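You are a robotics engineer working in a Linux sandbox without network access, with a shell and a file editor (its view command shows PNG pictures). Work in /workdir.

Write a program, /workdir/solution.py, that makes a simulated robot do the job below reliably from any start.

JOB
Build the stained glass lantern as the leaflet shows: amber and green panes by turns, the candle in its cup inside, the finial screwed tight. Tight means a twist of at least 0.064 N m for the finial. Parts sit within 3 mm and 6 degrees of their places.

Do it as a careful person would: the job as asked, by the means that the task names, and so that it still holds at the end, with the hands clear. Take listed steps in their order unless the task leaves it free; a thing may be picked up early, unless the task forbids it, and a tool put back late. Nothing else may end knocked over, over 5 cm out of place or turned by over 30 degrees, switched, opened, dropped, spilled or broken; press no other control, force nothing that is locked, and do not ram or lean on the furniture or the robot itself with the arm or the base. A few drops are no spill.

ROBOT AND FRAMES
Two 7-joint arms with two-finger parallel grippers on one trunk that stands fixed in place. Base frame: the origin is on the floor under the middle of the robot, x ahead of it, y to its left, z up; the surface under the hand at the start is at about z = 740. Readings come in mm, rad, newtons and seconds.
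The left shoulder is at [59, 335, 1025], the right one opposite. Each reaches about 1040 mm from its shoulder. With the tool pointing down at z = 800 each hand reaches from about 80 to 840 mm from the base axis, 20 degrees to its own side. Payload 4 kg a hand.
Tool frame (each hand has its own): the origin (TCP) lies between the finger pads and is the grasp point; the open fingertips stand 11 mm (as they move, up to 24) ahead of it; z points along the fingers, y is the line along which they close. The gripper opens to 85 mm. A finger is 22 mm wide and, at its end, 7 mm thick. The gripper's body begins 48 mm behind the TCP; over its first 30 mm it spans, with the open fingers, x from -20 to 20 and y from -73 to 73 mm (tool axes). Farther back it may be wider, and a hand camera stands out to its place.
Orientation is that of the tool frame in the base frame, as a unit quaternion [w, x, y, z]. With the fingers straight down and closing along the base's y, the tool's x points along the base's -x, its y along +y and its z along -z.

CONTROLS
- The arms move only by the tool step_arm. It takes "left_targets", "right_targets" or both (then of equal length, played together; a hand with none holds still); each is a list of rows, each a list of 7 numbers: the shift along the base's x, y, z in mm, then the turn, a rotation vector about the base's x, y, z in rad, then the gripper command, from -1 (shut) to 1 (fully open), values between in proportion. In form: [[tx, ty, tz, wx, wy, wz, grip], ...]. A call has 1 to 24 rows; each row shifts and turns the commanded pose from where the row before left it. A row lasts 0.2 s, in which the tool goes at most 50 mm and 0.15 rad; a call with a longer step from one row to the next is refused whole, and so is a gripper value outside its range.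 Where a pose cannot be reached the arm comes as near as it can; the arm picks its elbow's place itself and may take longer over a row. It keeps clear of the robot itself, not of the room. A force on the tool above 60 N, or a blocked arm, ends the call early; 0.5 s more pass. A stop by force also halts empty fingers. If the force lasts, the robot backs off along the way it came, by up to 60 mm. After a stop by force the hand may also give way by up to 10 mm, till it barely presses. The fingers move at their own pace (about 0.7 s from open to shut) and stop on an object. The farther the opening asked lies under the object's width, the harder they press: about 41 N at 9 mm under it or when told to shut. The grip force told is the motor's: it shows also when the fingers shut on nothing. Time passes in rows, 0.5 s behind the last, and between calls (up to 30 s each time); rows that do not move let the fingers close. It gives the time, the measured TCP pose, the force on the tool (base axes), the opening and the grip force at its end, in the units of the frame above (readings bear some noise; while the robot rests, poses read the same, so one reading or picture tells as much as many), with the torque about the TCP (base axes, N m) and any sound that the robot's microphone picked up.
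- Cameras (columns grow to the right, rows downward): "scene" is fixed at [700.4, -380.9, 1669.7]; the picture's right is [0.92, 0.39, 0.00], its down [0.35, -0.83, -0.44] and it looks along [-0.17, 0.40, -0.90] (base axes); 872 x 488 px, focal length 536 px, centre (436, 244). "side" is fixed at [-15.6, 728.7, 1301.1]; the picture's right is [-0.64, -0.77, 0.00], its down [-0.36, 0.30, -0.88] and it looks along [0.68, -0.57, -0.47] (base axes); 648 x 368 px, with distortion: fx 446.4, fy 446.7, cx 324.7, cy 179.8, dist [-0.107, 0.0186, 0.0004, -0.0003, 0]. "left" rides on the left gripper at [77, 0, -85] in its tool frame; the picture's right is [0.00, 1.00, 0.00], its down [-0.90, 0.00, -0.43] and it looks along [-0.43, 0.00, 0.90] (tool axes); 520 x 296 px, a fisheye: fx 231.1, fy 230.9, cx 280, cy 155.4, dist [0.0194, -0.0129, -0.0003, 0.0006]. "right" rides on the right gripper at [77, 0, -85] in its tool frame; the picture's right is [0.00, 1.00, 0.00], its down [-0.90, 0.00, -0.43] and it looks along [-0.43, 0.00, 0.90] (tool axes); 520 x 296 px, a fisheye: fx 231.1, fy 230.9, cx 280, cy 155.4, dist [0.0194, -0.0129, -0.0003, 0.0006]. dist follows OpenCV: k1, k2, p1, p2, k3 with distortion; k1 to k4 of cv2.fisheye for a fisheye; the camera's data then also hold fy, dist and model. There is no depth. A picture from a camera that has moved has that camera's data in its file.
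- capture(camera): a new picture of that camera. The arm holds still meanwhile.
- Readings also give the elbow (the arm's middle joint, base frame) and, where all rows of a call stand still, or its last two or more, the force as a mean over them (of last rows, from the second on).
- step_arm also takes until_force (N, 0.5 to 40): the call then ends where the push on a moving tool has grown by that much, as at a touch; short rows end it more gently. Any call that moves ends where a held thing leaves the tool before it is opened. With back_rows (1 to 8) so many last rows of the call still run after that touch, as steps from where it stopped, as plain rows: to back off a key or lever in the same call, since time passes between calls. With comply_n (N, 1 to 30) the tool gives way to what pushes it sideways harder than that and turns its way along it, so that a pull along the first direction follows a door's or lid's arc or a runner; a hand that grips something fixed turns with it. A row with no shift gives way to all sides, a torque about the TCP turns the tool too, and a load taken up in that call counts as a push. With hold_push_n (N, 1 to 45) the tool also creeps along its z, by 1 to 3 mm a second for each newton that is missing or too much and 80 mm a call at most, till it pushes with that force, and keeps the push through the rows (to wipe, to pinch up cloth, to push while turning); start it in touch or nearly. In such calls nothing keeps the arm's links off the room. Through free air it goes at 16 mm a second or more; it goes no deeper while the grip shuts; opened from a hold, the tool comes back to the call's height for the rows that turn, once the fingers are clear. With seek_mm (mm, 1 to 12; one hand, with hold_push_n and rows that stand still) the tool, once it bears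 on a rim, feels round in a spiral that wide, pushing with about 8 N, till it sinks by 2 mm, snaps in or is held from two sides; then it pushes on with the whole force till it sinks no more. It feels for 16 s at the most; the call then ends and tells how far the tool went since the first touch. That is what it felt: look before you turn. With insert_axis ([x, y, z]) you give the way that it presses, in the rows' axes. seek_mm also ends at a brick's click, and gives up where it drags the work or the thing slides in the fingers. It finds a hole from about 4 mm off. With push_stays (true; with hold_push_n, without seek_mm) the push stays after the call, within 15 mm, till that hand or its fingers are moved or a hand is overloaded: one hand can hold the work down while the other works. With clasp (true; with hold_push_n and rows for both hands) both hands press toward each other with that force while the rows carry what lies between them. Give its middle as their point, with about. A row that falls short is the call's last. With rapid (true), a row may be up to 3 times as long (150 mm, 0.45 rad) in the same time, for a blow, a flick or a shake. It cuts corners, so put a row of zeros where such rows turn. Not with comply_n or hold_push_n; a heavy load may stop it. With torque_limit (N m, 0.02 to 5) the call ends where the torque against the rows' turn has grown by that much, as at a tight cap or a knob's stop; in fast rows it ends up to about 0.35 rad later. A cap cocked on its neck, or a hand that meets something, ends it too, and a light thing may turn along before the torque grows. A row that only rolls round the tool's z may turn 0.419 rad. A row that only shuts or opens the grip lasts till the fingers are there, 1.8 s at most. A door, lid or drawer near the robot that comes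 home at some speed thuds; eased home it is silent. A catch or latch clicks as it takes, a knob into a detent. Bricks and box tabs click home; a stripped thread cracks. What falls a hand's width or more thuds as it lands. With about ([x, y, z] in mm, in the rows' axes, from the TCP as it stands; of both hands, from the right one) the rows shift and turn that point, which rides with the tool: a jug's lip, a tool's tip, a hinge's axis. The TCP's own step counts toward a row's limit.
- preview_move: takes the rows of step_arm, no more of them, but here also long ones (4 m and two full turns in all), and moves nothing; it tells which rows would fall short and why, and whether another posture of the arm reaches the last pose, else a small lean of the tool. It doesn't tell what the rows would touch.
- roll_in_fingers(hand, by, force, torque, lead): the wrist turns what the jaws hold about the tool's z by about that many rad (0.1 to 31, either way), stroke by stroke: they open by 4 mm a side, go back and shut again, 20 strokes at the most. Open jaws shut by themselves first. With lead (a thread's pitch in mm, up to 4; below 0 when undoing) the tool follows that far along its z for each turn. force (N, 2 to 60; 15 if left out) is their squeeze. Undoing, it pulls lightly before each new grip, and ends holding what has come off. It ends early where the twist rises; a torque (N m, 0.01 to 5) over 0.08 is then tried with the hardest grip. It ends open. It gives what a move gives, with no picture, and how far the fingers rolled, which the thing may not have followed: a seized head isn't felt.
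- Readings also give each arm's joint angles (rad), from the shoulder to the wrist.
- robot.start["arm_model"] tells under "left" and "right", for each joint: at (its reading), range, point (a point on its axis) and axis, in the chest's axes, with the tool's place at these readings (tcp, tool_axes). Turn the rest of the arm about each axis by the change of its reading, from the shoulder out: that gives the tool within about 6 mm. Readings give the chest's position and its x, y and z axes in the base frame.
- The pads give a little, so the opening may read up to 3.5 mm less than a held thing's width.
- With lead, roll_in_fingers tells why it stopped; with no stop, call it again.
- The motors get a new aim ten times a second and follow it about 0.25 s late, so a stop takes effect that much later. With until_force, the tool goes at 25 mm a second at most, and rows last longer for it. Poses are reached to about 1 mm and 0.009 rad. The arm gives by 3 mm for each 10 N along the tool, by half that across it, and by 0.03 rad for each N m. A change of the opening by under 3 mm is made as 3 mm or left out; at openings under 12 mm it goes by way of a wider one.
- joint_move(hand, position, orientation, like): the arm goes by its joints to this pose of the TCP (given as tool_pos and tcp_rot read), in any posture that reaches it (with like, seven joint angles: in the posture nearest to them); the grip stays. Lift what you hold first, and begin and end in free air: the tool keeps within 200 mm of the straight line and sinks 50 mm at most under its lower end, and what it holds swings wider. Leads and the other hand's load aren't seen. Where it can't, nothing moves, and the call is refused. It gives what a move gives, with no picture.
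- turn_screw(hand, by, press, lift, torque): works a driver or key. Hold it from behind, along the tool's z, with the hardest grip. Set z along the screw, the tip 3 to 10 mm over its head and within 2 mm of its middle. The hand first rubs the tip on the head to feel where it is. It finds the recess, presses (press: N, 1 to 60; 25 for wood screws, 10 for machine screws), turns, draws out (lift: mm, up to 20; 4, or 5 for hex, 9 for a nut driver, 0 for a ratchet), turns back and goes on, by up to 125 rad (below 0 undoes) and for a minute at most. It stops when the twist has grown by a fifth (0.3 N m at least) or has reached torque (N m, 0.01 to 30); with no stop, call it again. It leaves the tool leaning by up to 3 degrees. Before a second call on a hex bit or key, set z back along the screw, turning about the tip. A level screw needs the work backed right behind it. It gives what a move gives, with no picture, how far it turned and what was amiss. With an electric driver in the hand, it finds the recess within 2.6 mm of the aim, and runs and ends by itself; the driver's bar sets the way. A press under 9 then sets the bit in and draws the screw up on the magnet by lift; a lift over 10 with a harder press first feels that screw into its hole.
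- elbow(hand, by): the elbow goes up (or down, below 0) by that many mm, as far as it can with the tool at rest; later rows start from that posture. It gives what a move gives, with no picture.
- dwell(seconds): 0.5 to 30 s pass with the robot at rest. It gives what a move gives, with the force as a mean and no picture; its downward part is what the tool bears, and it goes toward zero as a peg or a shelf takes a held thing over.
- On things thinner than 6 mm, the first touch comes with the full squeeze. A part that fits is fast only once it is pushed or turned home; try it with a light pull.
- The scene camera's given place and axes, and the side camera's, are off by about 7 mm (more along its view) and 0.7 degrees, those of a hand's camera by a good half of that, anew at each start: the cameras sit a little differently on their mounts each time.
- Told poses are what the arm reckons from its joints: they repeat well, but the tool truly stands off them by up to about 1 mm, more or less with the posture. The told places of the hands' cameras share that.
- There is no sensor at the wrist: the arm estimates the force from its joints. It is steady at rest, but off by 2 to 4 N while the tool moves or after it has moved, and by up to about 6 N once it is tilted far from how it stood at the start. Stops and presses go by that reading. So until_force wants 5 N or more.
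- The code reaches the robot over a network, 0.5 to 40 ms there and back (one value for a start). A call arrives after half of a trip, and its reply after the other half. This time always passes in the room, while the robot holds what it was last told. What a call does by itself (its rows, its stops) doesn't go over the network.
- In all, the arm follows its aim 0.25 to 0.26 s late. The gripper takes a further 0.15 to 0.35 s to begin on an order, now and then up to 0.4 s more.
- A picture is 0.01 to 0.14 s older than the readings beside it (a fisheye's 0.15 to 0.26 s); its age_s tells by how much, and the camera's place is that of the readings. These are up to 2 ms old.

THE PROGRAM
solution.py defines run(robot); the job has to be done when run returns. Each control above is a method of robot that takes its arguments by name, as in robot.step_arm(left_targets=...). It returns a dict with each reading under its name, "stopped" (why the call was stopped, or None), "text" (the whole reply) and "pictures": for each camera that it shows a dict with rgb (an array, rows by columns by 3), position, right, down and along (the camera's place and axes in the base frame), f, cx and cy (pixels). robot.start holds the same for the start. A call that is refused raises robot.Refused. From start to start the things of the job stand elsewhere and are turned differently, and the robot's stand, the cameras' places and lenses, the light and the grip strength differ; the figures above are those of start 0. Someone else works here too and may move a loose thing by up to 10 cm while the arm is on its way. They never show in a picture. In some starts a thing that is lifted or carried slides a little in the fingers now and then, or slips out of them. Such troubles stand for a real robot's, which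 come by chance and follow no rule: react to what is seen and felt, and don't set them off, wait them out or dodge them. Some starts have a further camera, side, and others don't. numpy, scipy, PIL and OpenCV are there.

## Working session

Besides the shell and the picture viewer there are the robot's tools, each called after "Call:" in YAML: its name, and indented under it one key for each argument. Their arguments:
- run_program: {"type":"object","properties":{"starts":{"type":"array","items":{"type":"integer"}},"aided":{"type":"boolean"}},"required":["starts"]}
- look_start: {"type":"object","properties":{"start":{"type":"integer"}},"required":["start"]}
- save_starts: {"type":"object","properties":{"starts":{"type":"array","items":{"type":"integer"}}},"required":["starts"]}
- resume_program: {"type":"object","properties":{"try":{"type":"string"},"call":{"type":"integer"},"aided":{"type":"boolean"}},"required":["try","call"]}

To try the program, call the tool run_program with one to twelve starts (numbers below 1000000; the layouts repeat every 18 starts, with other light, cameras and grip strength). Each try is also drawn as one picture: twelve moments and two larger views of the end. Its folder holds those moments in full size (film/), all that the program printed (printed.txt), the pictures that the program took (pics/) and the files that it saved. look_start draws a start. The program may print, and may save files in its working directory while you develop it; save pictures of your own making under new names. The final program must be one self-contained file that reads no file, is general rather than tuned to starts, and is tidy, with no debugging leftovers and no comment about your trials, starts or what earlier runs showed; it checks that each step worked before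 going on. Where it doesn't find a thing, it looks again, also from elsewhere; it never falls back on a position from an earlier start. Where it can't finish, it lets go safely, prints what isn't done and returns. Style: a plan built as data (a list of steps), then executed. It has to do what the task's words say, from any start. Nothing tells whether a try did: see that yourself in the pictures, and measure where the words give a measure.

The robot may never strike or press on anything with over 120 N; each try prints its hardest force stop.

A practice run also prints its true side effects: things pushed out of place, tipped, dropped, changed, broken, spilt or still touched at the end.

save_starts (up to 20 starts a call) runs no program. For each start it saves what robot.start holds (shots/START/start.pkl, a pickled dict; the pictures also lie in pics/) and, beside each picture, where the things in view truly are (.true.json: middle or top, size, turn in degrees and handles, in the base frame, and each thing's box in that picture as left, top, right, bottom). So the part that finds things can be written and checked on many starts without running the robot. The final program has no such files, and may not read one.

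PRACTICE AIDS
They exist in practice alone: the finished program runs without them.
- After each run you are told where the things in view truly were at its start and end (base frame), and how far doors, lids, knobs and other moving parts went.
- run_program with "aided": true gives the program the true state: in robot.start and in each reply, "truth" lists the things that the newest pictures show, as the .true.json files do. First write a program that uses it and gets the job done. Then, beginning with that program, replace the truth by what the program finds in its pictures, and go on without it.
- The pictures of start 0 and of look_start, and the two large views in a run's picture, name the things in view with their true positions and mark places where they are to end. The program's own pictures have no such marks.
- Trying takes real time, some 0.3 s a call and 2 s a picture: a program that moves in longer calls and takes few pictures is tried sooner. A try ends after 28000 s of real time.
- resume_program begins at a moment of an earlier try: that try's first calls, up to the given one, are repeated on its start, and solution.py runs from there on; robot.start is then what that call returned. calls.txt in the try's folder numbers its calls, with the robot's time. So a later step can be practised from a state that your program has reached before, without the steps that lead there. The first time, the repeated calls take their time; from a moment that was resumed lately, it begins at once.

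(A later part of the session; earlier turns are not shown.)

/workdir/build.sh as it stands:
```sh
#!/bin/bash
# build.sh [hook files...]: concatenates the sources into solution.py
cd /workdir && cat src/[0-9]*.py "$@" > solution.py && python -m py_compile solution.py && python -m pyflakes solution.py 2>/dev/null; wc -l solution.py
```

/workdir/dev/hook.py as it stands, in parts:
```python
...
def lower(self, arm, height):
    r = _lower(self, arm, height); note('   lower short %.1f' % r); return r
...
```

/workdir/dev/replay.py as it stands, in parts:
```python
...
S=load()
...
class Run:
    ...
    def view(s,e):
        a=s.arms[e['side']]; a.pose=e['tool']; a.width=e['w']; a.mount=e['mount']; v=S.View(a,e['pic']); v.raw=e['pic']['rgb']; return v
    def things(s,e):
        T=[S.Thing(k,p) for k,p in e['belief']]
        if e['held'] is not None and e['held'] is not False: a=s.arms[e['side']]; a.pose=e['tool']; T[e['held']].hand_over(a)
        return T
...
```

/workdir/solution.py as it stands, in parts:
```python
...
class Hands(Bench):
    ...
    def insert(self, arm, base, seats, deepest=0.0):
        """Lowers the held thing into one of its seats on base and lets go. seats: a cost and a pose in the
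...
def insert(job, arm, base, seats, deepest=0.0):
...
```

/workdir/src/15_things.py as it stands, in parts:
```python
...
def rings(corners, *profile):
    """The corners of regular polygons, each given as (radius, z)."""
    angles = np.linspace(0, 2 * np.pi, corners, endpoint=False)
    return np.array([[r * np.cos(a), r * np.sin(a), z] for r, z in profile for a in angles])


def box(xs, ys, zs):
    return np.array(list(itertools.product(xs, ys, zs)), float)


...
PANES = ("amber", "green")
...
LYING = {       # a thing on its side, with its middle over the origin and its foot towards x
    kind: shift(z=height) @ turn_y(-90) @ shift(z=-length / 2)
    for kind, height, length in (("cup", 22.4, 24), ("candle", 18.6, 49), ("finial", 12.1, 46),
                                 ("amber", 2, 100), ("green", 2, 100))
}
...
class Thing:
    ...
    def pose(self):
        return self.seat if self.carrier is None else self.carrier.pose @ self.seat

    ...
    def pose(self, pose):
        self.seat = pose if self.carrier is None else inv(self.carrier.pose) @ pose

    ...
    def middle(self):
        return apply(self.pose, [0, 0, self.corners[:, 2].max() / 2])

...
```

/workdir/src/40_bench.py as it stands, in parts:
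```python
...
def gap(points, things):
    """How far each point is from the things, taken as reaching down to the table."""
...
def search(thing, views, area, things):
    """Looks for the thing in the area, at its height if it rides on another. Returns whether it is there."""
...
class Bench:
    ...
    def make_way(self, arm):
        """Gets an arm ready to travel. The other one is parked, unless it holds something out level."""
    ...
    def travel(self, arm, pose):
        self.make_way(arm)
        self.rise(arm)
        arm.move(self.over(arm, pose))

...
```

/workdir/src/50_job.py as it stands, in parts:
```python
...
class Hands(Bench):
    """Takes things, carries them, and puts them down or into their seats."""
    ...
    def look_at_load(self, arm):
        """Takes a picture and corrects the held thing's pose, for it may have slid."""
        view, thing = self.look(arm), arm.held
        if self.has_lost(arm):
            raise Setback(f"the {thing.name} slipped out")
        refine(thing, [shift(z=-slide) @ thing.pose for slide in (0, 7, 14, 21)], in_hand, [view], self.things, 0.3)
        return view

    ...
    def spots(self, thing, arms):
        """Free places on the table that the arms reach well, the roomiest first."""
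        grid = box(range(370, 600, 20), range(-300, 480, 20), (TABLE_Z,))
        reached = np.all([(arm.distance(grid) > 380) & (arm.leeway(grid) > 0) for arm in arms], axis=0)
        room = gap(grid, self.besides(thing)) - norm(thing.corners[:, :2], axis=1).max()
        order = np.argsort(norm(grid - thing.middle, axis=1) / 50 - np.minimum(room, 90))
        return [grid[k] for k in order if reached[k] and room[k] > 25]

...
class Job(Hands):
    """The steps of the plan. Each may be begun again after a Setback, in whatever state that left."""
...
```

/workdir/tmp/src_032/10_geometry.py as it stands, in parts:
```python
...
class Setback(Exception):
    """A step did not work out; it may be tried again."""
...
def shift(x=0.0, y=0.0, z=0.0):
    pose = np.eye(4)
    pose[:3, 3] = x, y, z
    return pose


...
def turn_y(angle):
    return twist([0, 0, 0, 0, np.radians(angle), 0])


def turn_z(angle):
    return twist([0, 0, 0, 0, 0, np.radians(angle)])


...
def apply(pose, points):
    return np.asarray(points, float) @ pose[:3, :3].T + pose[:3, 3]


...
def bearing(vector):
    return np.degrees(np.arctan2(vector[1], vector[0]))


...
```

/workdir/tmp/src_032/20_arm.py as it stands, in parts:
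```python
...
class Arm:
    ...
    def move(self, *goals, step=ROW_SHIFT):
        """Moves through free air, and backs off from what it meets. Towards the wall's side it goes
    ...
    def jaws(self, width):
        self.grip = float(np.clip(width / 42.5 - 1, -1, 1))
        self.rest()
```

View /workdir/tmp/show.png

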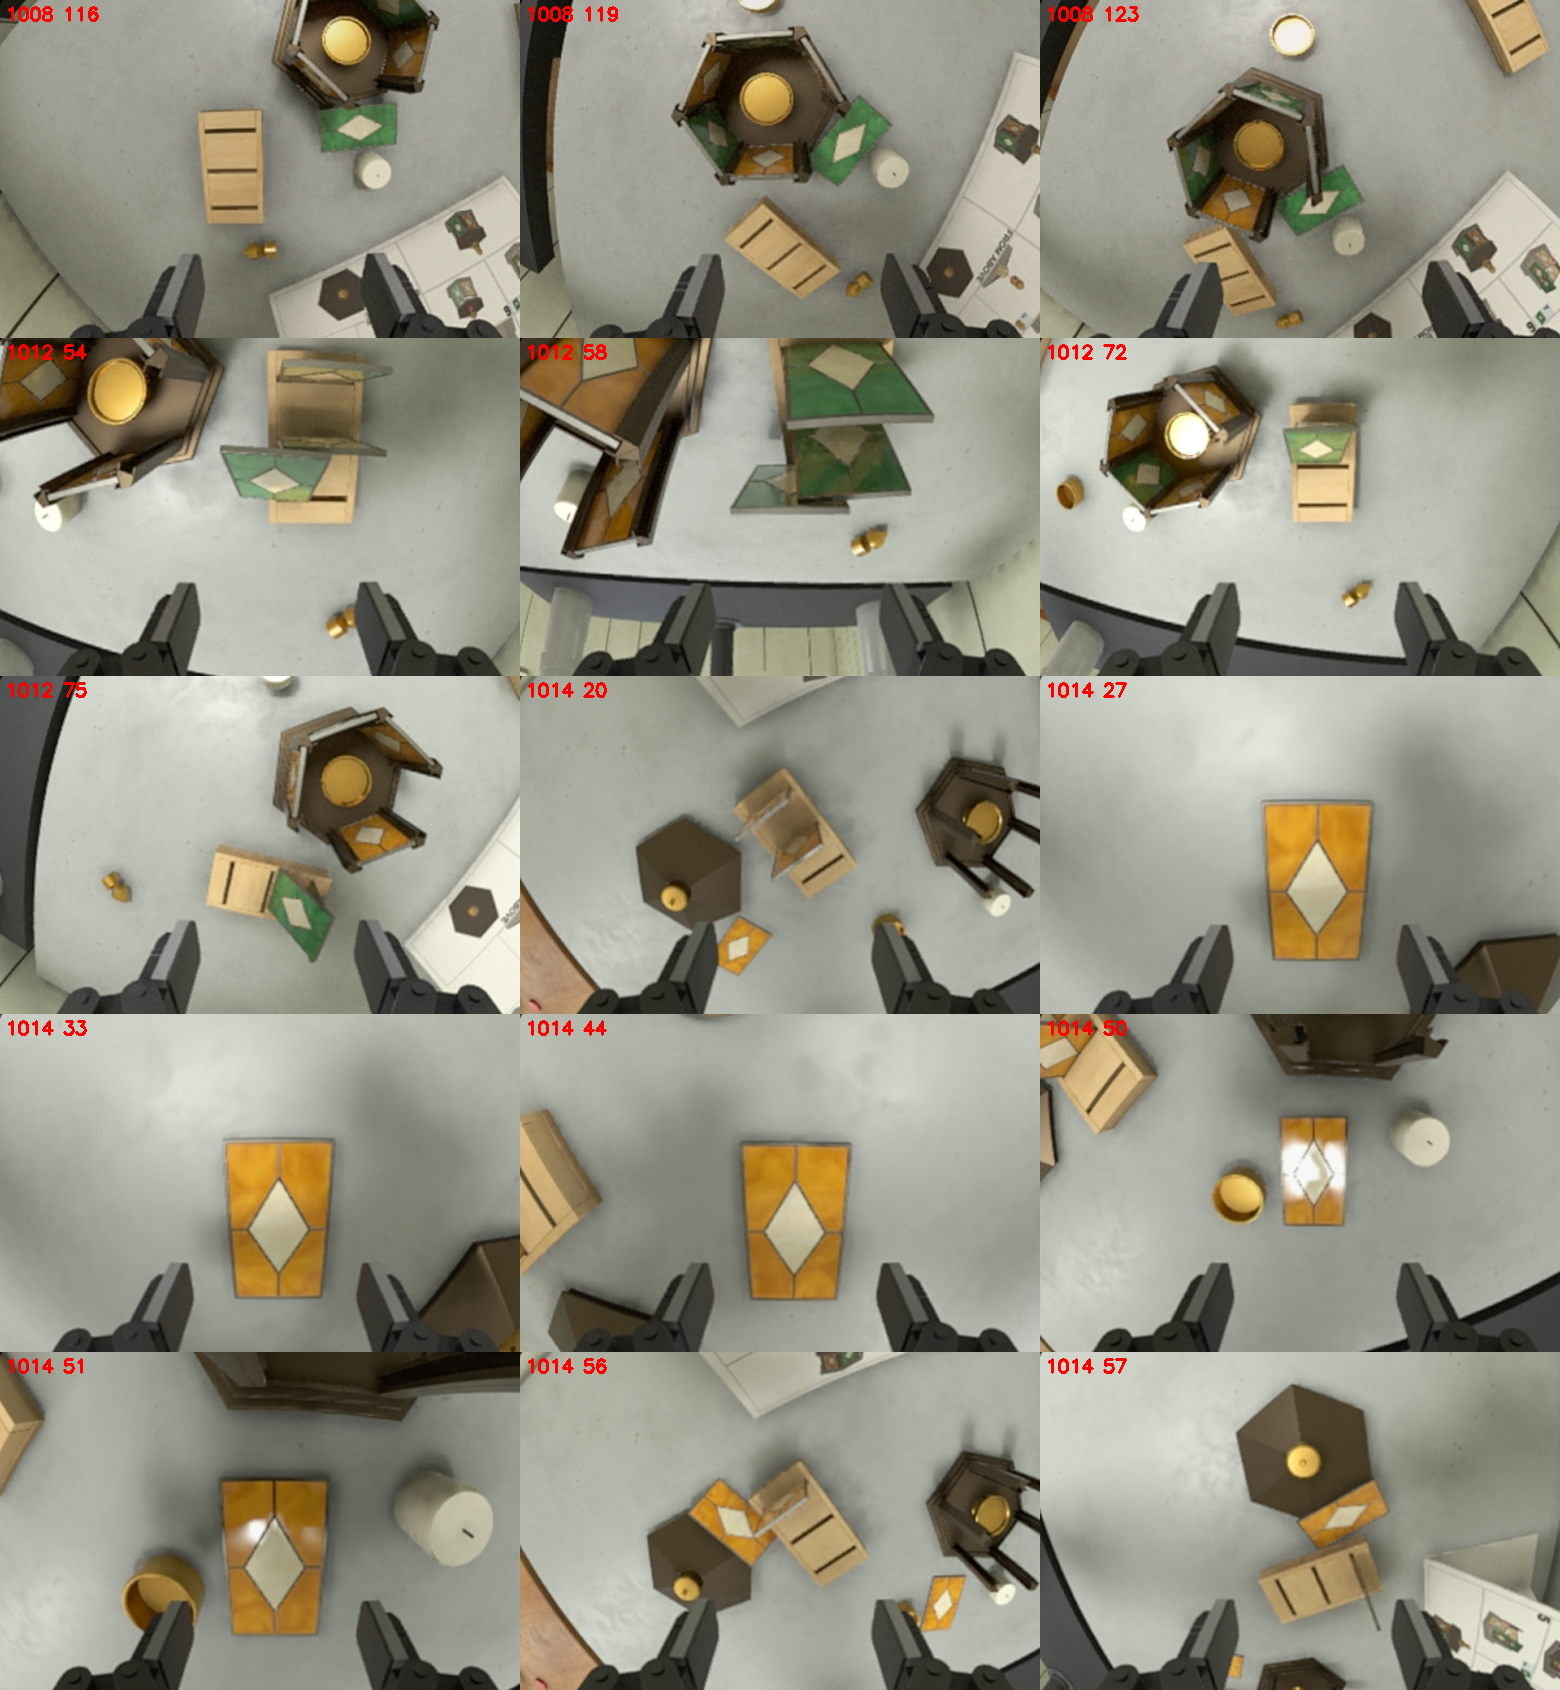

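```bash
cd /workdir && sed -n '/^\[21\]/,/^\[46\]/p' runs/033_start1014/notes.txt | grep -v "fit frame\|in_seat\|in_slot\|elbow" | cut -c1-210 | head -70
```

```text
[21] t=130 call=113 left look_from<look_at<views_of<find w=68.0 [580.3, 345.7, 1000.4]
   fit amber on_table OK [0.85, 0.85, 0.85, 0.13, 0.4, 0.28, 0.23, 0.28, 0.27, 0.22, 0.18, 0.16, 0.16, 0.24, 0.23] moved [-98.6, 160.3, 2.0] err [-1.6, -0.0, -0.0] tilt 90/90.0
   fit amber anyhow FAIL [0.86, 0.27, 0.33, 0.28] moved [0.0, 0.0, 0.0] err [-1.6, -0.0, -0.0] tilt 90/90.0
== fit_pane amber 0 t 133.9
   lower short -0.1
[22] t=153 call=127 left views_of<find<draw_out<turn_up w=85.3 [406.8, 417.1, 904.0]
[23] t=158 call=130 left look_from<look_at<views_of<find w=85.3 [439.7, 307.0, 999.5]
[24] t=162 call=133 left look_from<look_at<views_of<find w=85.3 [523.3, 406.6, 999.6]
[25] t=166 call=136 left look_from<look_at<views_of<find w=85.3 [412.8, 476.4, 999.3]
   fit amber on_table OK [0.87, 0.33, 0.27, 0.16, 0.21, 0.34, 0.26, 0.18, 0.21, 0.18, 0.16, 0.25, 0.15, 0.17, 0.17] moved [0.4, 1.0, 0.0] err [-1.7, -0.2, -0.0] tilt 90/90.0
   fit amber anyhow FAIL [0.89, 0.35, 0.34, 0.38] moved [0.0, 0.0, 0.0] err [-1.7, -0.2, -0.0] tilt 90/90.0
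[26] t=174 call=141 left grasp<take<take<turn_up w=72.4 [438.2, 395.2, 904.4]
   fit amber on_table OK [0.84] moved [1.1, -1.5, -0.0] err [-0.7, -1.8, 0.0] tilt 90/90.0
[27] t=176 call=144 left grasp<take<take<turn_up w=72.4 [439.5, 393.0, 804.2]
   fit amber on_table OK [0.72] moved [-1.3, 0.6, -0.0] err [-1.2, -0.7, 0.0] tilt 90/90.0
[28] t=182 call=149 left grasp<take<take<turn_up w=56.0 [438.8, 394.3, 759.9]
   fit amber on_table OK [0.8] moved [-0.5, -0.2, -0.0] err [-0.8, -0.0, -0.0] tilt 90/90.0
   >> step_arm 184.6 move<rise<take<take ['heard: thud']
SETBACK something slipped out of the left hand
== recover t 184.6
[29] t=188 call=156 left views_of<find<track_down<recover w=68.5 [438.5, 394.4, 934.2]
   fit amber on_table FAIL [0.22] moved [0.0, 0.0, 0.0] err [5.2, 21.0, -0.0] tilt 90/90.0
[30] t=196 call=160 left look_from<look_at<views_of<find w=68.5 [439.0, 307.8, 998.8]
   fit amber on_table FAIL [0.21] moved [0.0, 0.0, 0.0] err [5.2, 21.0, -0.0] tilt 90/90.0
[31] t=200 call=163 left look_from<look_at<views_of<find w=68.5 [523.1, 407.4, 999.8]
   fit amber on_table OK [0.87] moved [-9.1, -23.9, -0.0] err [-0.4, -1.0, -0.0] tilt 90/90.0
== fit_pane amber 0 t 201.2
[32] t=208 call=169 left grasp<take<take<turn_up w=72.4 [431.8, 372.8, 904.4]
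   fit amber on_table OK [0.83] moved [-0.4, -0.7, -0.0] err [-0.5, -1.5, -0.0] tilt 90/90.0
[33] t=210 call=172 left grasp<take<take<turn_up w=72.4 [431.7, 371.3, 804.4]
   fit amber on_table OK [0.7] moved [0.0, 0.9, -0.0] err [-0.5, -0.6, -0.0] tilt 90/90.0
[34] t=217 call=179 left grasp<take<take<turn_up w=56.0 [432.3, 371.9, 760.0]
   fit amber on_table OK [0.82] moved [-0.7, -0.0, -0.0] err [-0.6, 0.2, -0.0] tilt 90/90.0
   >> step_arm 221.2 move<travel<turn_up<pick ['heard: thud']
SETBACK something slipped out of the left hand
== recover t 221.2
[35] t=225 call=187 left views_of<find<track_down<recover w=68.5 [442.8, 148.3, 985.6]
[36] t=232 call=191 left look_from<look_at<views_of<find w=68.5 [403.7, 69.8, 999.7]
[37] t=237 call=194 left look_from<look_at<views_of<find w=68.5 [527.0, 133.2, 999.6]
[38] t=241 call=197 left look_from<look_at<views_of<find w=68.5 [435.9, 235.3, 999.3]
   fit amber on_table OK [0.69, 0.5, 0.38, 0.28, 0.31, 0.34, 0.28, 0.32, 0.27, 0.32, 0.27, 0.26, 0.15, 0.2] moved [6.5, 126.1, 2.0] err [-1.7, -1.7, -12.0] tilt 105/90.0
   fit amber anyhow OK [0.86, 0.86, 0.46, 0.25] moved [0.3, -0.0, -2.1] err [-1.3, 0.1, -0.9] tilt 105/74.7
== put_down t 245.5
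== fit_pane amber 0 t 245.5
   lower short 3.2
[39] t=264 call=210 left views_of<find<draw_out<turn_up w=85.3 [432.0, 346.4, 904.4]
[40] t=269 call=213 left look_from<look_at<views_of<find w=85.3 [424.2, 226.4, 1000.0]
[41] t=273 call=216 left look_from<look_at<views_of<find w=85.3 [514.9, 281.3, 1000.7]
[42] t=277 call=219 left look_from<look_at<views_of<find w=85.3 [438.9, 395.4, 998.8]
   fit amber on_table OK [0.88, 0.7, 0.3, 0.31, 0.25, 0.3, 0.23, 0.11, 0.24, 0.27, 0.28, 0.18, 0.25, 0.27, 0.25] moved [0.0, -11.5, 0.0] err [-1.1, -0.4, 0.0] tilt 90/90.0
   fit amber anyhow FAIL [0.89, 0.37, 0.39, 0.4] moved [0.0, 0.0, 0.0] err [-1.1, -0.4, 0.0] tilt 90/90.0
[43] t=289 call=224 left grasp<take<take<turn_up w=72.0 [436.9, 297.3, 904.9]
   fit amber on_table OK [0.82] moved [-0.4, -1.0, 0.0] err [-1.2, -1.4, 0.0] tilt 90/90.0
[44] t=291 call=227 left grasp<take<take<turn_up w=72.0 [437.1, 295.9, 804.5]
   fit amber on_table OK [0.8] moved [-0.2, -0.8, -0.0] err [-1.1, -2.3, 0.0] tilt 90/90.0
[45] t=297 call=232 left grasp<take<take<turn_up w=56.0 [436.9, 294.5, 760.4]
   fit amber on_table OK [0.83] moved [-0.0, 0.7, 0.0] err [-1.3, -1.6, 0.0] tilt 90/90.0
   >> step_arm 302.3 move<travel<turn_up<pick ['heard: thud']
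SETBACK something slipped out of the left hand
== recover t 302.3
[46] t=306 call=240 left views_of<find<track_down<recover w=68.0 [443.9, 150.3, 975.4]
```

```bash
cd /workdir && for r in 1008 1012 1014; do grep -n "draw_out\|slipped\|left the tool" runs/033_start$r/notes.txt | grep ">>\|SETB" | cut -c1-230; echo; done
```

```text
26:SETBACK something slipped out of the left hand
81:SETBACK something slipped out of the left hand
187:SETBACK something slipped out of the left hand
219:SETBACK something slipped out of the right hand
274:SETBACK something slipped out of the left hand
306:SETBACK something slipped out of the right hand

33:SETBACK something slipped out of the left hand

32:SETBACK something slipped out of the left hand
76:SETBACK something slipped out of the left hand
92:SETBACK something slipped out of the left hand
116:SETBACK something slipped out of the left hand
```

```bash
cd /workdir && ./build.sh && tail -12 solution.py
```

```text
1592 solution.py
    return False


def run(robot):
    job = Job(robot)
    for number, (_, action, arguments) in enumerate(PLAN):
        if not carry_out(job, action, arguments):
            attempt(job, Job.put_down)
            attempt(job, Job.clear_hands)
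            print("Not done:", "; ".join(title for title, _, _ in PLAN[number:]))
            return
    print("The lantern is built.")
```

Call:
run_program:
  starts: [2008,2009,2010,2011,2012,2013]

```text
start 2008: the program ran to its end; ended at 752 s after 489 calls; force stops 0; side effects: none; picture: runs/034_start2008/film.png
truly, at the start (base frame, mm): lantern frame middle [602.0, 46.0, 797.0], turned 95.0 degrees; candle cup middle [454.0, 194.0, 752.0], turned 26.0 degrees; lantern candle middle [443.0, -63.0, 761.0], turned 121.0 degrees; amber pane middle [561.0, 200.0, 798.0], turned -78.0 degrees; amber pane middle [608.0, 210.0, 798.0], turned -78.0 degrees; amber pane middle [655.0, 219.0, 798.0], turned -78.0 degrees; green pane middle [611.0, -250.0, 798.0], turned -105.0 degrees; green pane middle [657.0, -263.0, 798.0], turned -105.0 degrees; green pane middle [704.0, -276.0, 798.0], turned -105.0 degrees; lantern roof middle [524.0, 396.0, 778.0], turned -21.0 degrees; finial middle [407.0, -166.0, 752.0], turned -41.0 degrees; pane rack middle [656.0, -263.0, 754.0], turned -105.0 degrees; pane rack middle [606.0, 209.0, 754.0], turned -78.0 degrees
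truly, at the end (base frame, mm): lantern frame middle [555.0, 5.0, 797.0], turned 95.0 degrees; candle cup middle [555.0, 5.0, 786.0], turned 173.0 degrees; lantern candle middle [554.0, 5.0, 799.0], turned 5.0 degrees; amber pane middle [578.0, 56.0, 804.0], turned -25.0 degrees; amber pane middle [499.0, 0.0, 804.0], turned 95.0 degrees; amber pane middle [587.0, -41.0, 804.0], turned 35.0 degrees; green pane middle [522.0, 50.0, 804.0], turned 35.0 degrees; green pane middle [532.0, -46.0, 804.0], turned -25.0 degrees; green pane middle [611.0, 11.0, 804.0], turned 95.0 degrees; lantern roof middle [555.0, 5.0, 885.0], turned 155.0 degrees; finial middle [555.0, 5.0, 934.0], turned -167.0 degrees; pane rack middle [656.0, -263.0, 754.0], turned -105.0 degrees; pane rack middle [606.0, 209.0, 754.0], turned -78.0 degrees
Setback: something slipped out of the left hand
Setback: something slipped out of the left hand
The lantern is built.

start 2009: the program ran to its end; ended at 794 s after 489 calls; force stops 0; side effects: none; picture: runs/034_start2009/film.png
truly, at the start (base frame, mm): lantern frame middle [696.0, -11.0, 797.0], turned 87.0 degrees; candle cup middle [461.0, -39.0, 752.0], turned -143.0 degrees; lantern candle middle [531.0, -126.0, 761.0], turned -92.0 degrees; amber pane middle [680.0, 307.0, 798.0], turned -125.0 degrees; amber pane middle [719.0, 279.0, 798.0], turned -125.0 degrees; amber pane middle [759.0, 252.0, 798.0], turned -125.0 degrees; green pane middle [636.0, -187.0, 798.0], turned -84.0 degrees; green pane middle [683.0, -182.0, 798.0], turned -84.0 degrees; green pane middle [731.0, -177.0, 798.0], turned -84.0 degrees; lantern roof middle [746.0, 490.0, 778.0], turned 60.0 degrees; finial middle [635.0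, -278.0, 752.0], turned -79.0 degrees; pane rack middle [682.0, -182.0, 754.0], turned -84.0 degrees
truly, at the end (base frame, mm): lantern frame middle [561.0, -9.0, 797.0], turned 85.0 degrees; candle cup middle [561.0, -9.0, 786.0], turned 76.0 degrees; lantern candle middle [560.0, -10.0, 799.0], turned 132.0 degrees; amber pane middle [594.0, 36.0, 804.0], turned -35.0 degrees; amber pane middle [505.0, -5.0, 804.0], turned 85.0 degrees; amber pane middle [584.0, -60.0, 804.0], turned -155.0 degrees; green pane middle [537.0, 41.0, 804.0], turned -155.0 degrees; green pane middle [529.0, -54.0, 804.0], turned -34.0 degrees; green pane middle [617.0, -13.0, 804.0], turned 85.0 degrees; lantern roof middle [561.0, -9.0, 885.0], turned -155.0 degrees; finial middle [561.0, -9.0, 934.0], turned 145.0 degrees; pane rack middle [682.0, -182.0, 754.0], turned -84.0 degrees
The lantern is built.

start 2010: the program ran to its end; ended at 742 s after 459 calls; force stops 0; side effects: none; picture: runs/034_start2010/film.png
truly, at the start (base frame, mm): lantern frame middle [614.0, 42.0, 797.0], turned -89.0 degrees; candle cup middle [585.0, 211.0, 752.0], turned -161.0 degrees; lantern candle middle [437.0, -53.0, 761.0], turned 178.0 degrees; amber pane middle [521.0, 319.0, 798.0], turned -87.0 degrees; amber pane middle [569.0, 322.0, 798.0], turned -87.0 degrees; amber pane middle [617.0, 324.0, 798.0], turned -87.0 degrees; green pane middle [457.0, -192.0, 798.0], turned -98.0 degrees; green pane middle [504.0, -199.0, 798.0], turned -98.0 degrees; green pane middle [552.0, -206.0, 798.0], turned -98.0 degrees; lantern roof middle [725.0, 532.0, 778.0], turned -83.0 degrees; finial middle [636.0, -305.0, 752.0], turned 97.0 degrees; pane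 rack middle [503.0, -198.0, 754.0], turned -98.0 degrees; pane rack middle [567.0, 321.0, 754.0], turned -87.0 degrees
truly, at the end (base frame, mm): lantern frame middle [560.0, -4.0, 797.0], turned -90.0 degrees; candle cup middle [561.0, -4.0, 786.0], turned -15.0 degrees; lantern candle middle [561.0, -4.0, 799.0], turned 40.0 degrees; amber pane middle [587.0, 45.0, 804.0], turned 150.0 degrees; amber pane middle [504.0, -4.0, 804.0], turned -90.0 degrees; amber pane middle [589.0, -53.0, 804.0], turned 30.0 degrees; green pane middle [531.0, 44.0, 804.0], turned 30.0 degrees; green pane middle [533.0, -53.0, 804.0], turned -29.0 degrees; green pane middle [617.0, -4.0, 804.0], turned -89.0 degrees; lantern roof middle [560.0, -4.0, 885.0], turned 92.0 degrees; finial middle [560.0, -4.0, 934.0], turned 172.0 degrees; pane rack middle [502.0, -198.0, 754.0], turned -98.0 degrees; pane rack middle [567.0, 321.0, 754.0], turned -87.0 degrees
Setback: the roof was not seen where it was expected
The lantern is built.

start 2011: the program ran to its end; ended at 714 s after 447 calls; force stops 0; side effects: none; picture: runs/034_start2011/film.png
truly, at the start (base frame, mm): lantern frame middle [619.0, 18.0, 797.0], turned -36.0 degrees; candle cup middle [478.0, 190.0, 752.0], turned 25.0 degrees; lantern candle middle [424.0, 31.0, 761.0], turned 81.0 degrees; amber pane middle [619.0, 212.0, 798.0], turned -100.0 degrees; amber pane middle [667.0, 204.0, 798.0], turned -100.0 degrees; amber pane middle [714.0, 196.0, 798.0], turned -100.0 degrees; green pane middle [421.0, -170.0, 798.0], turned -89.0 degrees; green pane middle [469.0, -170.0, 798.0], turned -89.0 degrees; green pane middle [517.0, -169.0, 798.0], turned -89.0 degrees; lantern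 roof middle [475.0, 405.0, 778.0], turned 156.0 degrees; finial middle [628.0, -222.0, 752.0], turned 148.0 degrees; pane rack middle [665.0, 204.0, 754.0], turned -100.0 degrees; pane rack middle [468.0, -170.0, 754.0], turned -89.0 degrees; lantern leaflet middle [885.0, 7.0, 873.0], turned -90.0 degrees
truly, at the end (base frame, mm): lantern frame middle [562.0, -12.0, 797.0], turned -43.0 degrees; candle cup middle [563.0, -12.0, 786.0], turned 134.0 degrees; lantern candle middle [562.0, -13.0, 799.0], turned -166.0 degrees; amber pane middle [600.0, 29.0, 804.0], turned 137.0 degrees; amber pane middle [508.0, 2.0, 804.0], turned -104.0 degrees; amber pane middle [579.0, -65.0, 804.0], turned 17.0 degrees; green pane middle [546.0, 41.0, 804.0], turned 17.0 degrees; green pane middle [524.0, -52.0, 804.0], turned -43.0 degrees; green pane middle [617.0, -25.0, 804.0], turned 77.0 degrees; lantern roof middle [562.0, -12.0, 885.0], turned 17.0 degrees; finial middle [562.0, -12.0, 934.0], turned 178.0 degrees; pane rack middle [468.0, -170.0, 754.0], turned -90.0 degrees
Setback: the roof was not seen where it was expected
The lantern is built.

start 2012: the program ran to its end; ended at 766 s after 494 calls; force stops 0; side effects: none; picture: runs/034_start2012/film.png
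truly, at the start (base frame, mm): lantern frame middle [623.0, 101.0, 797.0], turned -48.0 degrees; candle cup middle [381.0, 183.0, 752.0], turned 2.0 degrees; lantern candle middle [384.0, 40.0, 761.0], turned -80.0 degrees; amber pane middle [586.0, 309.0, 798.0], turned -93.0 degrees; amber pane middle [634.0, 306.0, 798.0], turned -93.0 degrees; amber pane middle [682.0, 303.0, 798.0], turned -93.0 degrees; green pane middle [459.0, -108.0, 798.0], turned -123.0 degrees; green pane middle [499.0, -134.0, 798.0], turned -123.0 degrees; green pane middle [540.0, -160.0, 798.0], turned -123.0 degrees; lantern roof middle [472.0, 570.0, 778.0], turned -153.0 degrees; finial middle [618.0, -276.0, 752.0], turned 153.0 degrees; pane rack middle [632.0, 306.0, 754.0], turned -93.0 degrees; pane rack middle [498.0, -133.0, 754.0], turned -123.0 degrees; lantern leaflet middle [855.0, 11.0, 873.0], turned -88.0 degrees
truly, at the end (base frame, mm): lantern frame middle [549.0, 18.0, 797.0], turned -49.0 degrees; candle cup middle [548.0, 19.0, 786.0], turned 121.0 degrees; lantern candle middle [547.0, 19.0, 799.0], turned 27.0 degrees; amber pane middle [591.0, 55.0, 804.0], turned 131.0 degrees; amber pane middle [496.0, 37.0, 804.0], turned -109.0 degrees; amber pane middle [559.0, -36.0, 804.0], turned 11.0 degrees; green pane middle [538.0, 74.0, 804.0], turned 11.0 degrees; green pane middle [506.0, -19.0, 804.0], turned 131.0 degrees; green pane middle [601.0, 0.0, 804.0], turned -109.0 degrees; lantern roof middle [549.0, 19.0, 885.0], turned 71.0 degrees; finial middle [549.0, 19.0, 934.0], turned 6.0 degrees; pane rack middle [498.0, -133.0, 754.0], turned -123.0 degrees; pane rack middle [632.0, 306.0, 754.0], turned -93.0 degrees
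Setback: something slipped out of the left hand
Setback: something slipped out of the right hand
The lantern is built.

start 2013: the program ran to its end; ended at 755 s after 494 calls; force stops 0; side effects: none; picture: runs/034_start2013/film.png
truly, at the start (base frame, mm): lantern frame middle [725.0, 27.0, 797.0], turned 121.0 degrees; candle cup middle [506.0, 107.0, 752.0], turned 111.0 degrees; lantern candle middle [495.0, -67.0, 761.0], turned -121.0 degrees; amber pane middle [619.0, 233.0, 798.0], turned -94.0 degrees; amber pane middle [667.0, 230.0, 798.0], turned -94.0 degrees; amber pane middle [715.0, 227.0, 798.0], turned -94.0 degrees; green pane middle [498.0, -234.0, 798.0], turned -85.0 degrees; green pane middle [546.0, -230.0, 798.0], turned -85.0 degrees; green pane middle [594.0, -225.0, 798.0], turned -85.0 degrees; lantern roof middle [729.0, 369.0, 778.0], turned -177.0 degrees; finial middle [728.0, -248.0, 752.0], turned -22.0 degrees; pane rack middle [666.0, 230.0, 754.0], turned -94.0 degrees; pane rack middle [544.0, -230.0, 754.0], turned -85.0 degrees
truly, at the end (base frame, mm): lantern frame middle [565.0, 6.0, 797.0], turned 107.0 degrees; candle cup middle [564.0, 6.0, 786.0], turned -97.0 degrees; lantern candle middle [563.0, 6.0, 799.0], turned 24.0 degrees; amber pane middle [578.0, 61.0, 804.0], turned 167.0 degrees; amber pane middle [511.0, -10.0, 804.0], turned -73.0 degrees; amber pane middle [605.0, -33.0, 804.0], turned -133.0 degrees; green pane middle [524.0, 45.0, 804.0], turned -133.0 degrees; green pane middle [552.0, -48.0, 804.0], turned -13.0 degrees; green pane middle [618.0, 23.0, 804.0], turned -73.0 degrees; lantern roof middle [565.0, 6.0, 885.0], turned -13.0 degrees; finial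 middle [565.0, 6.0, 934.0], turned -177.0 degrees; pane rack middle [544.0, -230.0, 754.0], turned -85.0 degrees; pane rack middle [665.0, 230.0, 754.0], turned -94.0 degrees
The lantern is built.
```

```bash
cd /workdir && cp solution.py tmp/solution_034.py && rm -rf tmp/src_034 && cp -r src tmp/src_034 && python - <<'E'
import sys; sys.path.insert(0,'dev')
from replay import *
for run,i,kind in (('033_start1014',57,'amber'),('033_start1012',75,'green')):
    R=Run('runs/'+run); e=R.L[i]
    print([ (t['centre'],t['yaw'],t['tilt'],t['foot_top_z']) for t in e['truth'] if t['name']==kind+' pane'])
E
sed -n '/^\[57\]/,/^\[58\]/p' runs/033_start1014/notes.txt | cut -c1-200 | head -14;  sed -n '/^\[75\]/,/^\[81\]/p' runs/033_start1012/notes.txt | grep "anyhow\|^\[" | cut -c1-200
```

```text
[([428.0, 91.0, 742.0], -112.0, 90, [740.0, 744.0]), ([662.0, 312.0, 753.0], 113.0, 90, [740.0, 765.0]), ([672.0, 243.0, 798.0], -76.0, 2, [748.0, 848.0])]
[([490.0, 88.0, 804.0], 51.0, 0, [754.0, 854.0]), ([551.0, -90.0, 812.0], -77.0, 30, [768.0, 856.0]), ([573.0, -93.0, 798.0], -77.0, 5, [748.0, 848.0])]
[57] t=372 call=293 left look_from<look_at<views_of<find w=68.0 [629.5, 345.4, 999.7]
   fit amber in_slot FAIL [0.14, 0.13, 0.11, 0.14, 0.12] moved [0.0, 0.0, 0.0] err [-46.7, -12.4, -0.1] tilt 2/2.6
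   fit amber on_table OK [0.23, 0.72, 0.23, 0.21, 0.19, 0.31, 0.22, 0.34, 0.43, 0.4, 0.27, 0.3, 0.29, 0.39, 0.25] moved [86.4, 74.2, 2.0] err [-3.2, 2.3, -11.0] tilt 90/90.0
   fit amber anyhow OK [0.87, 0.7, 0.33, 0.71] moved [2.1, -2.5, 9.2] err [-1.1, -0.3, -1.6] tilt 90/89.8
== fit_pane amber 2 t 376.9
SETBACK no hand can get at the amber pane
== recover t 376.9
== fit_pane amber 2 t 379.9
SETBACK no hand can get at the amber pane
== recover t 379.9
== put_down t 382.9
== fit_pane amber 2 t 382.9
SETBACK no hand can get at the amber pane
== recover t 382.9
[75] t=641 call=458 right look_from<look_at<views_of<find w=68.1 [486.3, -17.1, 999.4]
   fit green anyhow FAIL [0.28, 0.0, 0.0, 0.0] moved [0.0, 0.0, 0.0] err [-25.9, -3.1, -22.0] tilt 30/0.0
[76] t=651 call=462 right look_from<look_at<find<track_down w=68.1 [368.6, -114.1, 909.0]
   fit green anyhow FAIL [0.38, 0.0, 0.0, 0.0] moved [0.0, 0.0, 0.0] err [-25.9, -3.1, -22.0] tilt 30/0.0
[77] t=659 call=465 right look_from<look_at<find<track_down w=68.1 [483.7, 91.6, 910.6]
   fit green anyhow FAIL [0.32, 0.0, 0.0, 0.0] moved [0.0, 0.0, 0.0] err [-25.9, -3.1, -22.0] tilt 30/0.0
[78] t=668 call=469 right look_from<look_at<find<track_down w=68.1 [566.6, -278.2, 909.7]
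   fit green anyhow FAIL [0.32, 0.0, 0.0, 0.0] moved [0.0, 0.0, 0.0] err [-25.9, -3.1, -22.0] tilt 30/0.0
[79] t=677 call=473 right look_from<look_at<find<track_down w=68.1 [430.8, -251.6, 909.7]
   fit green anyhow FAIL [0.3, 0.0, 0.0, 0.0] moved [0.0, 0.0, 0.0] err [-25.9, -3.1, -22.0] tilt 30/0.0
[80] t=687 call=476 right look_from<look_at<find<track_down w=68.1 [364.5, 8.6, 909.6]
   fit green anyhow FAIL [0.28, 0.0, 0.0, 0.0] moved [0.0, 0.0, 0.0] err [-25.9, -3.1, -22.0] tilt 30/0.0
[81] t=697 call=479 right look_from<find<track_down<recover w=68.1 [559.9, -100.2, 1039.7]
```

View /workdir/runs/034_start2012/film.png

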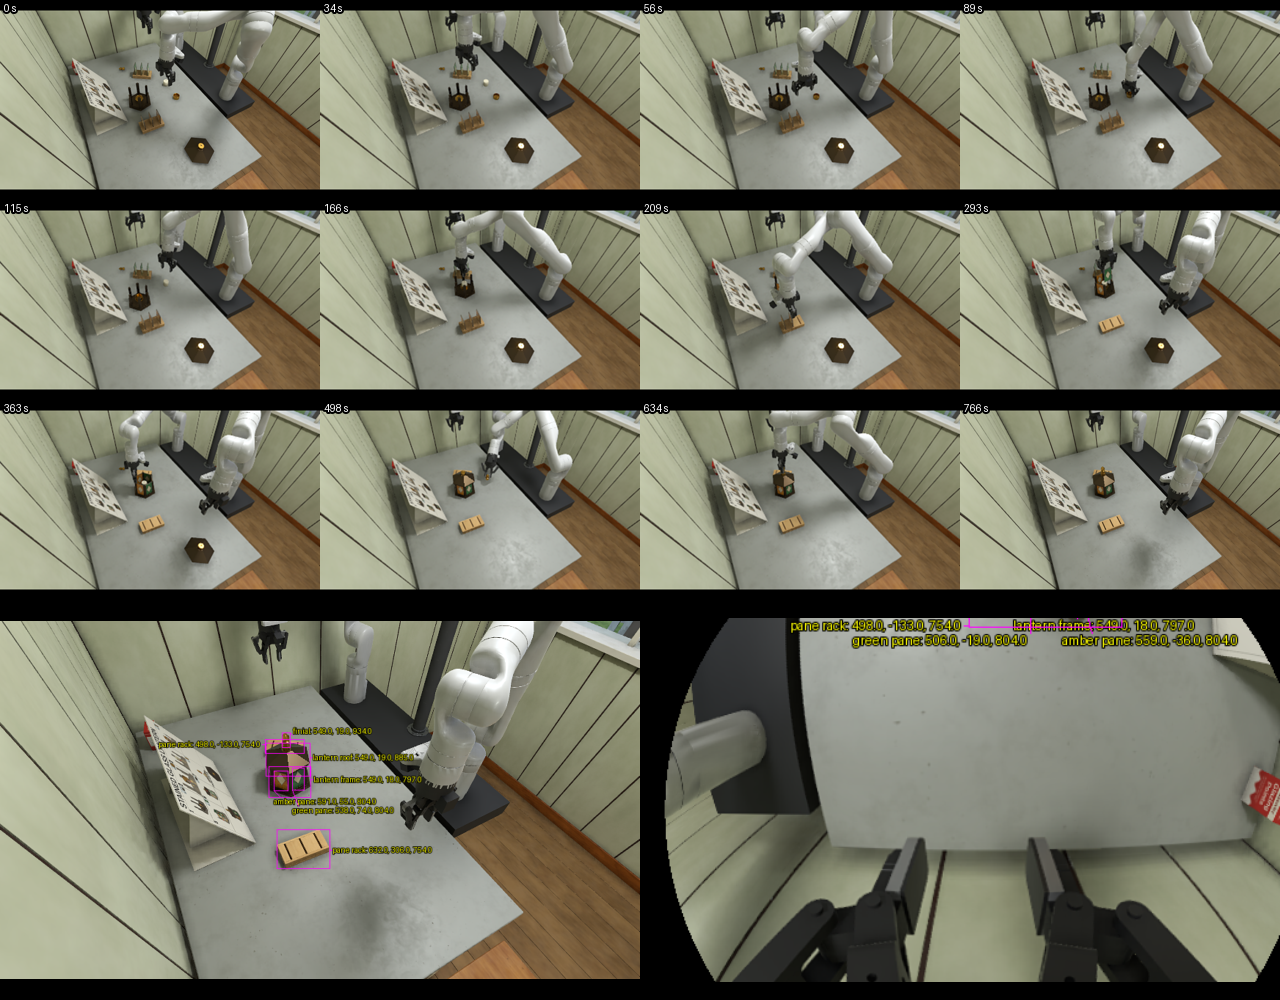

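```bash
cd /workdir && cat > tmp/drag.py <<'E'
import sys; sys.path.insert(0,'dev')
from replay import *
from numpy.linalg import norm
R=Run('runs/033_start1014'); e=R.L[57]; T=R.things(e); V=[R.view(R.L[i]) for i in range(54,58)]
print([(t.kind,t.middle.round()) for t in T if t.kind in('amber','cup')])
pane=min([t for t in T if t.kind=='amber'],key=lambda t:norm(t.middle-[626,231,798]))
print(S.search(pane,V,np.array([[500,800],[150,450.]]),T),pane.middle,pane.pose.round(2), pane.rest is S.LYING['amber'])
others=[t for t in T if t is not pane]
print('gap',S.gap(S.apply(pane.pose,pane.corners),others).min())
rim=S.apply(pane.pose,S.box((0,),(-28,0,28),range(0,101,25)))
ways=S.rings(24,*((l,0) for l in range(0,151,10))).reshape(-1,24,3)
room=S.gap((ways[...,None,:]+rim).reshape(-1,3),others).reshape(-1,24,len(rim)).min(2)
print(room.round().astype(int))
E
python tmp/drag.py
```

```text
[('amber', array([670., 242., 798.])), ('amber', array([618., 260., 790.])), ('cup', array([443., 166., 752.])), ('cup', array([463.,  76., 742.]))]
0.7224157045263379 [660.92 311.73 751.37] [[  0.18  -0.35  -0.92 706.85]
 [ -0.4    0.83  -0.4  331.49]
 [  0.9    0.44   0.01 751.11]
 [  0.     0.     0.     1.  ]] True
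gap -6.18938804698258
[[-20 -20 -20 -20 -20 -20 -20 -20 -20 -20 -20 -20 -20 -20 -20 -20 -20 -20 -20 -20 -20 -20 -20 -20]
 [-14 -17 -19 -21 -21 -21 -21 -21 -21 -21 -21 -21 -21 -19 -16 -14 -12 -12 -11 -10 -10 -10 -11 -12]
 [-12 -16 -19 -21 -21 -21 -21 -21 -21 -21 -21 -21 -21 -21 -16 -11 -13 -16 -18 -19 -18 -16 -13  -9]
 [ -7 -15 -21 -21 -21 -21 -21 -23 -22 -21 -21 -21 -21 -21 -16 -14 -20 -25 -28 -28 -28 -25 -20 -13]
 [ -9 -12 -21 -21 -21 -25 -29 -33 -31 -30 -26 -21 -21 -21 -13 -19 -27 -28 -28 -28 -28 -28 -27 -18]
 [-10  -9 -21 -21 -22 -33 -33 -33 -33 -33 -31 -24 -21 -21 -14 -24 -28 -28 -28 -27 -25 -28 -23 -15]
 [ -1  -6 -21 -21 -27 -33 -33 -33 -33 -33 -33 -31 -21 -21 -15 -28 -28 -28 -23 -17 -18 -22 -16  -6]
 [  9  -3 -21 -21 -31 -33 -33 -37 -36 -33 -33 -33 -21 -21 -14 -28 -29 -20 -16 -16 -16 -16 -12  -1]
 [ 16   0 -21 -21 -33 -33 -41 -45 -45 -40 -33 -33 -26 -21 -17 -28 -28 -16 -16 -16 -16 -16  -5   7]
 [ 24   3 -13 -21 -33 -35 -45 -45 -46 -46 -38 -33 -22 -19 -19 -29 -23 -16 -16 -12 -13 -16  -2  14]
 [ 30   6  -4 -19 -30 -42 -45 -45 -46 -46 -46 -33 -21 -12 -18 -29 -17 -16 -13  -6  -6 -11   5  21]
 [ 35  15   5 -12 -25 -42 -45 -45 -46 -46 -46 -33 -21  -5 -21 -29 -16 -16  -4  -4  -4  -4  12  30]
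 [ 41  25  14  -4 -20 -39 -45 -45 -46 -46 -46 -33 -21   1 -20 -28 -16  -9  -4  -4  -4  -4  20  38]
 [ 49  34  23   3 -14 -36 -45 -45 -45 -46 -46 -28 -13   7 -22 -22 -16  -4  -4  -1  -2   0  27  47]
 [ 57  44  31  10  -9 -33 -45 -39 -39 -46 -43 -19  -3  11 -21 -17 -13  -4  -2   9   8   5  34  56]
 [ 66  54  40  18  -4 -25 -39 -29 -30 -38 -34 -15   6  11 -24 -16  -6  -4   7  18  17  12  41  64]]
```

```bash
cd /workdir && cat > dev/lay.py <<'E'

# ---- dev: lay each pane flat, gently
_insert = Hands.insert
def insert(job, arm, base, seats, deepest=0.0):
    thing = arm.held
    if thing.kind in PANES and base.kind == 'frame' and not hasattr(thing, 'gone'):
        thing.gone = 1
        job.make_way(arm)
        spot = job.spots(thing, [arm])[0]
        yaw = bearing(thing.pose[:3, 0])
        pose = shift(*spot + [0, 0, 2]) @ turn_z(yaw) @ shift(-45) @ turn_y(20)
        tool = pose @ inv(thing.seat)
        job.travel(arm, pose @ turn_y(-20) @ inv(thing.seat))
        job.look_at_load(arm)
        tool = pose @ inv(thing.seat)
        arm.move(shift(z=20) @ tool)
        job.lower(arm, tool[2, 3] - 2)
        arm.jaws(75); arm.move(arm.pose @ shift(z=-40)); arm.jaws(44)
        job.origin = job.goal = None
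        raise Setback('LAID')
    return _insert(job, arm, base, seats, deepest)
Hands.insert = insert
PLAN = [p for p in PLAN if p[1] not in (Job.fit_roof, Job.screw_finial)]
E
./build.sh dev/hook.py dev/lay.py; ls runs/033_start1014
```

```text
1681 solution.py
calls.txt
film
film.png
log.pkl
notes.txt
pics
printed.txt
solution.py
```

Call:
run_program:
  starts: [1008,1014]
  aided: true

```text
start 1008: the program ran to its end; ended at 1265 s after 957 calls; force stops 0; side effects: ln green was dropped, not set down; ln green was dropped, not set down; ln amber was dropped, not set down; picture: runs/035_start1008/film.png
truly, at the start (base frame, mm): lantern frame middle [646.0, 88.0, 797.0], turned 85.0 degrees; candle cup middle [494.0, 74.0, 752.0], turned -109.0 degrees; lantern candle middle [682.0, -71.0, 761.0], turned -141.0 degrees; amber pane middle [589.0, 280.0, 798.0], turned -105.0 degrees; amber pane middle [636.0, 267.0, 798.0], turned -105.0 degrees; amber pane middle [682.0, 255.0, 798.0], turned -105.0 degrees; green pane middle [563.0, -201.0, 798.0], turned -117.0 degrees; green pane middle [606.0, -224.0, 798.0], turned -117.0 degrees; green pane middle [648.0, -246.0, 798.0], turned -117.0 degrees; lantern roof middle [519.0, 448.0, 778.0], turned 81.0 degrees; finial middle [725.0, -253.0, 752.0], turned 68.0 degrees; pane rack middle [604.0, -223.0, 754.0], turned -117.0 degrees; pane rack middle [634.0, 268.0, 754.0], turned -105.0 degrees
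truly, at the end (base frame, mm): 
[34] fit_pane amber 0 | LAID
[41] fit_pane amber 0 | something slipped out of the left hand
[59] fit_pane amber 2 | LAID
[73] fit_pane amber 4 | LAID
[87] fit_pane green 1 | LAID
[98] fit_pane green 1 | something slipped out of the left hand
[112] fit_pane green 3 | LAID
[130] fit_pane green 5 | LAID
[141] fit_pane green 5 | something slipped out of the left hand
The lantern is built.

start 1014: the program ran to its end; ended at 1075 s after 817 calls; force stops 0; side effects: none; picture: runs/035_start1014/film.png
truly, at the start (base frame, mm): lantern frame middle [628.0, 48.0, 797.0], turned -71.0 degrees; candle cup middle [445.0, 167.0, 752.0], turned 46.0 degrees; lantern candle middle [431.0, 0.0, 761.0], turned -62.0 degrees; amber pane middle [579.0, 219.0, 798.0], turned -76.0 degrees; amber pane middle [626.0, 231.0, 798.0], turned -76.0 degrees; amber pane middle [672.0, 243.0, 798.0], turned -76.0 degrees; green pane middle [605.0, -201.0, 798.0], turned -96.0 degrees; green pane middle [653.0, -206.0, 798.0], turned -96.0 degrees; green pane middle [701.0, -211.0, 798.0], turned -96.0 degrees; lantern roof middle [625.0, 384.0, 778.0], turned -88.0 degrees; finial middle [383.0, -220.0, 752.0], turned 38.0 degrees; pane rack middle [624.0, 231.0, 754.0], turned -76.0 degrees; pane rack middle [651.0, -206.0, 754.0], turned -96.0 degrees; lantern leaflet middle [872.0, 38.0, 873.0], turned -86.0 degrees
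truly, at the end (base frame, mm): lantern frame middle [555.0, 19.0, 797.0], turned -57.0 degrees; candle cup middle [554.0, 19.0, 786.0], turned -153.0 degrees; lantern candle middle [553.0, 19.0, 799.0], turned 93.0 degrees; amber pane middle [601.0, 50.0, 804.0], turned 123.0 degrees; amber pane middle [504.0, 44.0, 804.0], turned 63.0 degrees; amber pane middle [558.0, -37.0, 804.0], turned -177.0 degrees; green pane middle [553.0, 74.0, 804.0], turned 3.0 degrees; green pane middle [508.0, -12.0, 804.0], turned -57.0 degrees; green pane middle [606.0, -6.0, 804.0], turned 63.0 degrees; lantern roof middle [625.0, 384.0, 778.0], turned -88.0 degrees; finial middle [383.0, -220.0, 752.0], turned 38.0 degrees; pane rack middle [651.0, -206.0, 754.0], turned -96.0 degrees
[27] fit_pane amber 0 | LAID
[41] fit_pane amber 2 | LAID
[55] fit_pane amber 4 | LAID
[65] fit_pane amber 4 | the amber pane was not seen where it was expected
[75] fit_pane green 1 | LAID
[82] fit_pane green 1 | something slipped out of the left hand
[89] fit_pane green 1 | something slipped out of the left hand
[106] fit_pane green 3 | LAID
[120] fit_pane green 5 | LAID
The lantern is built.
```

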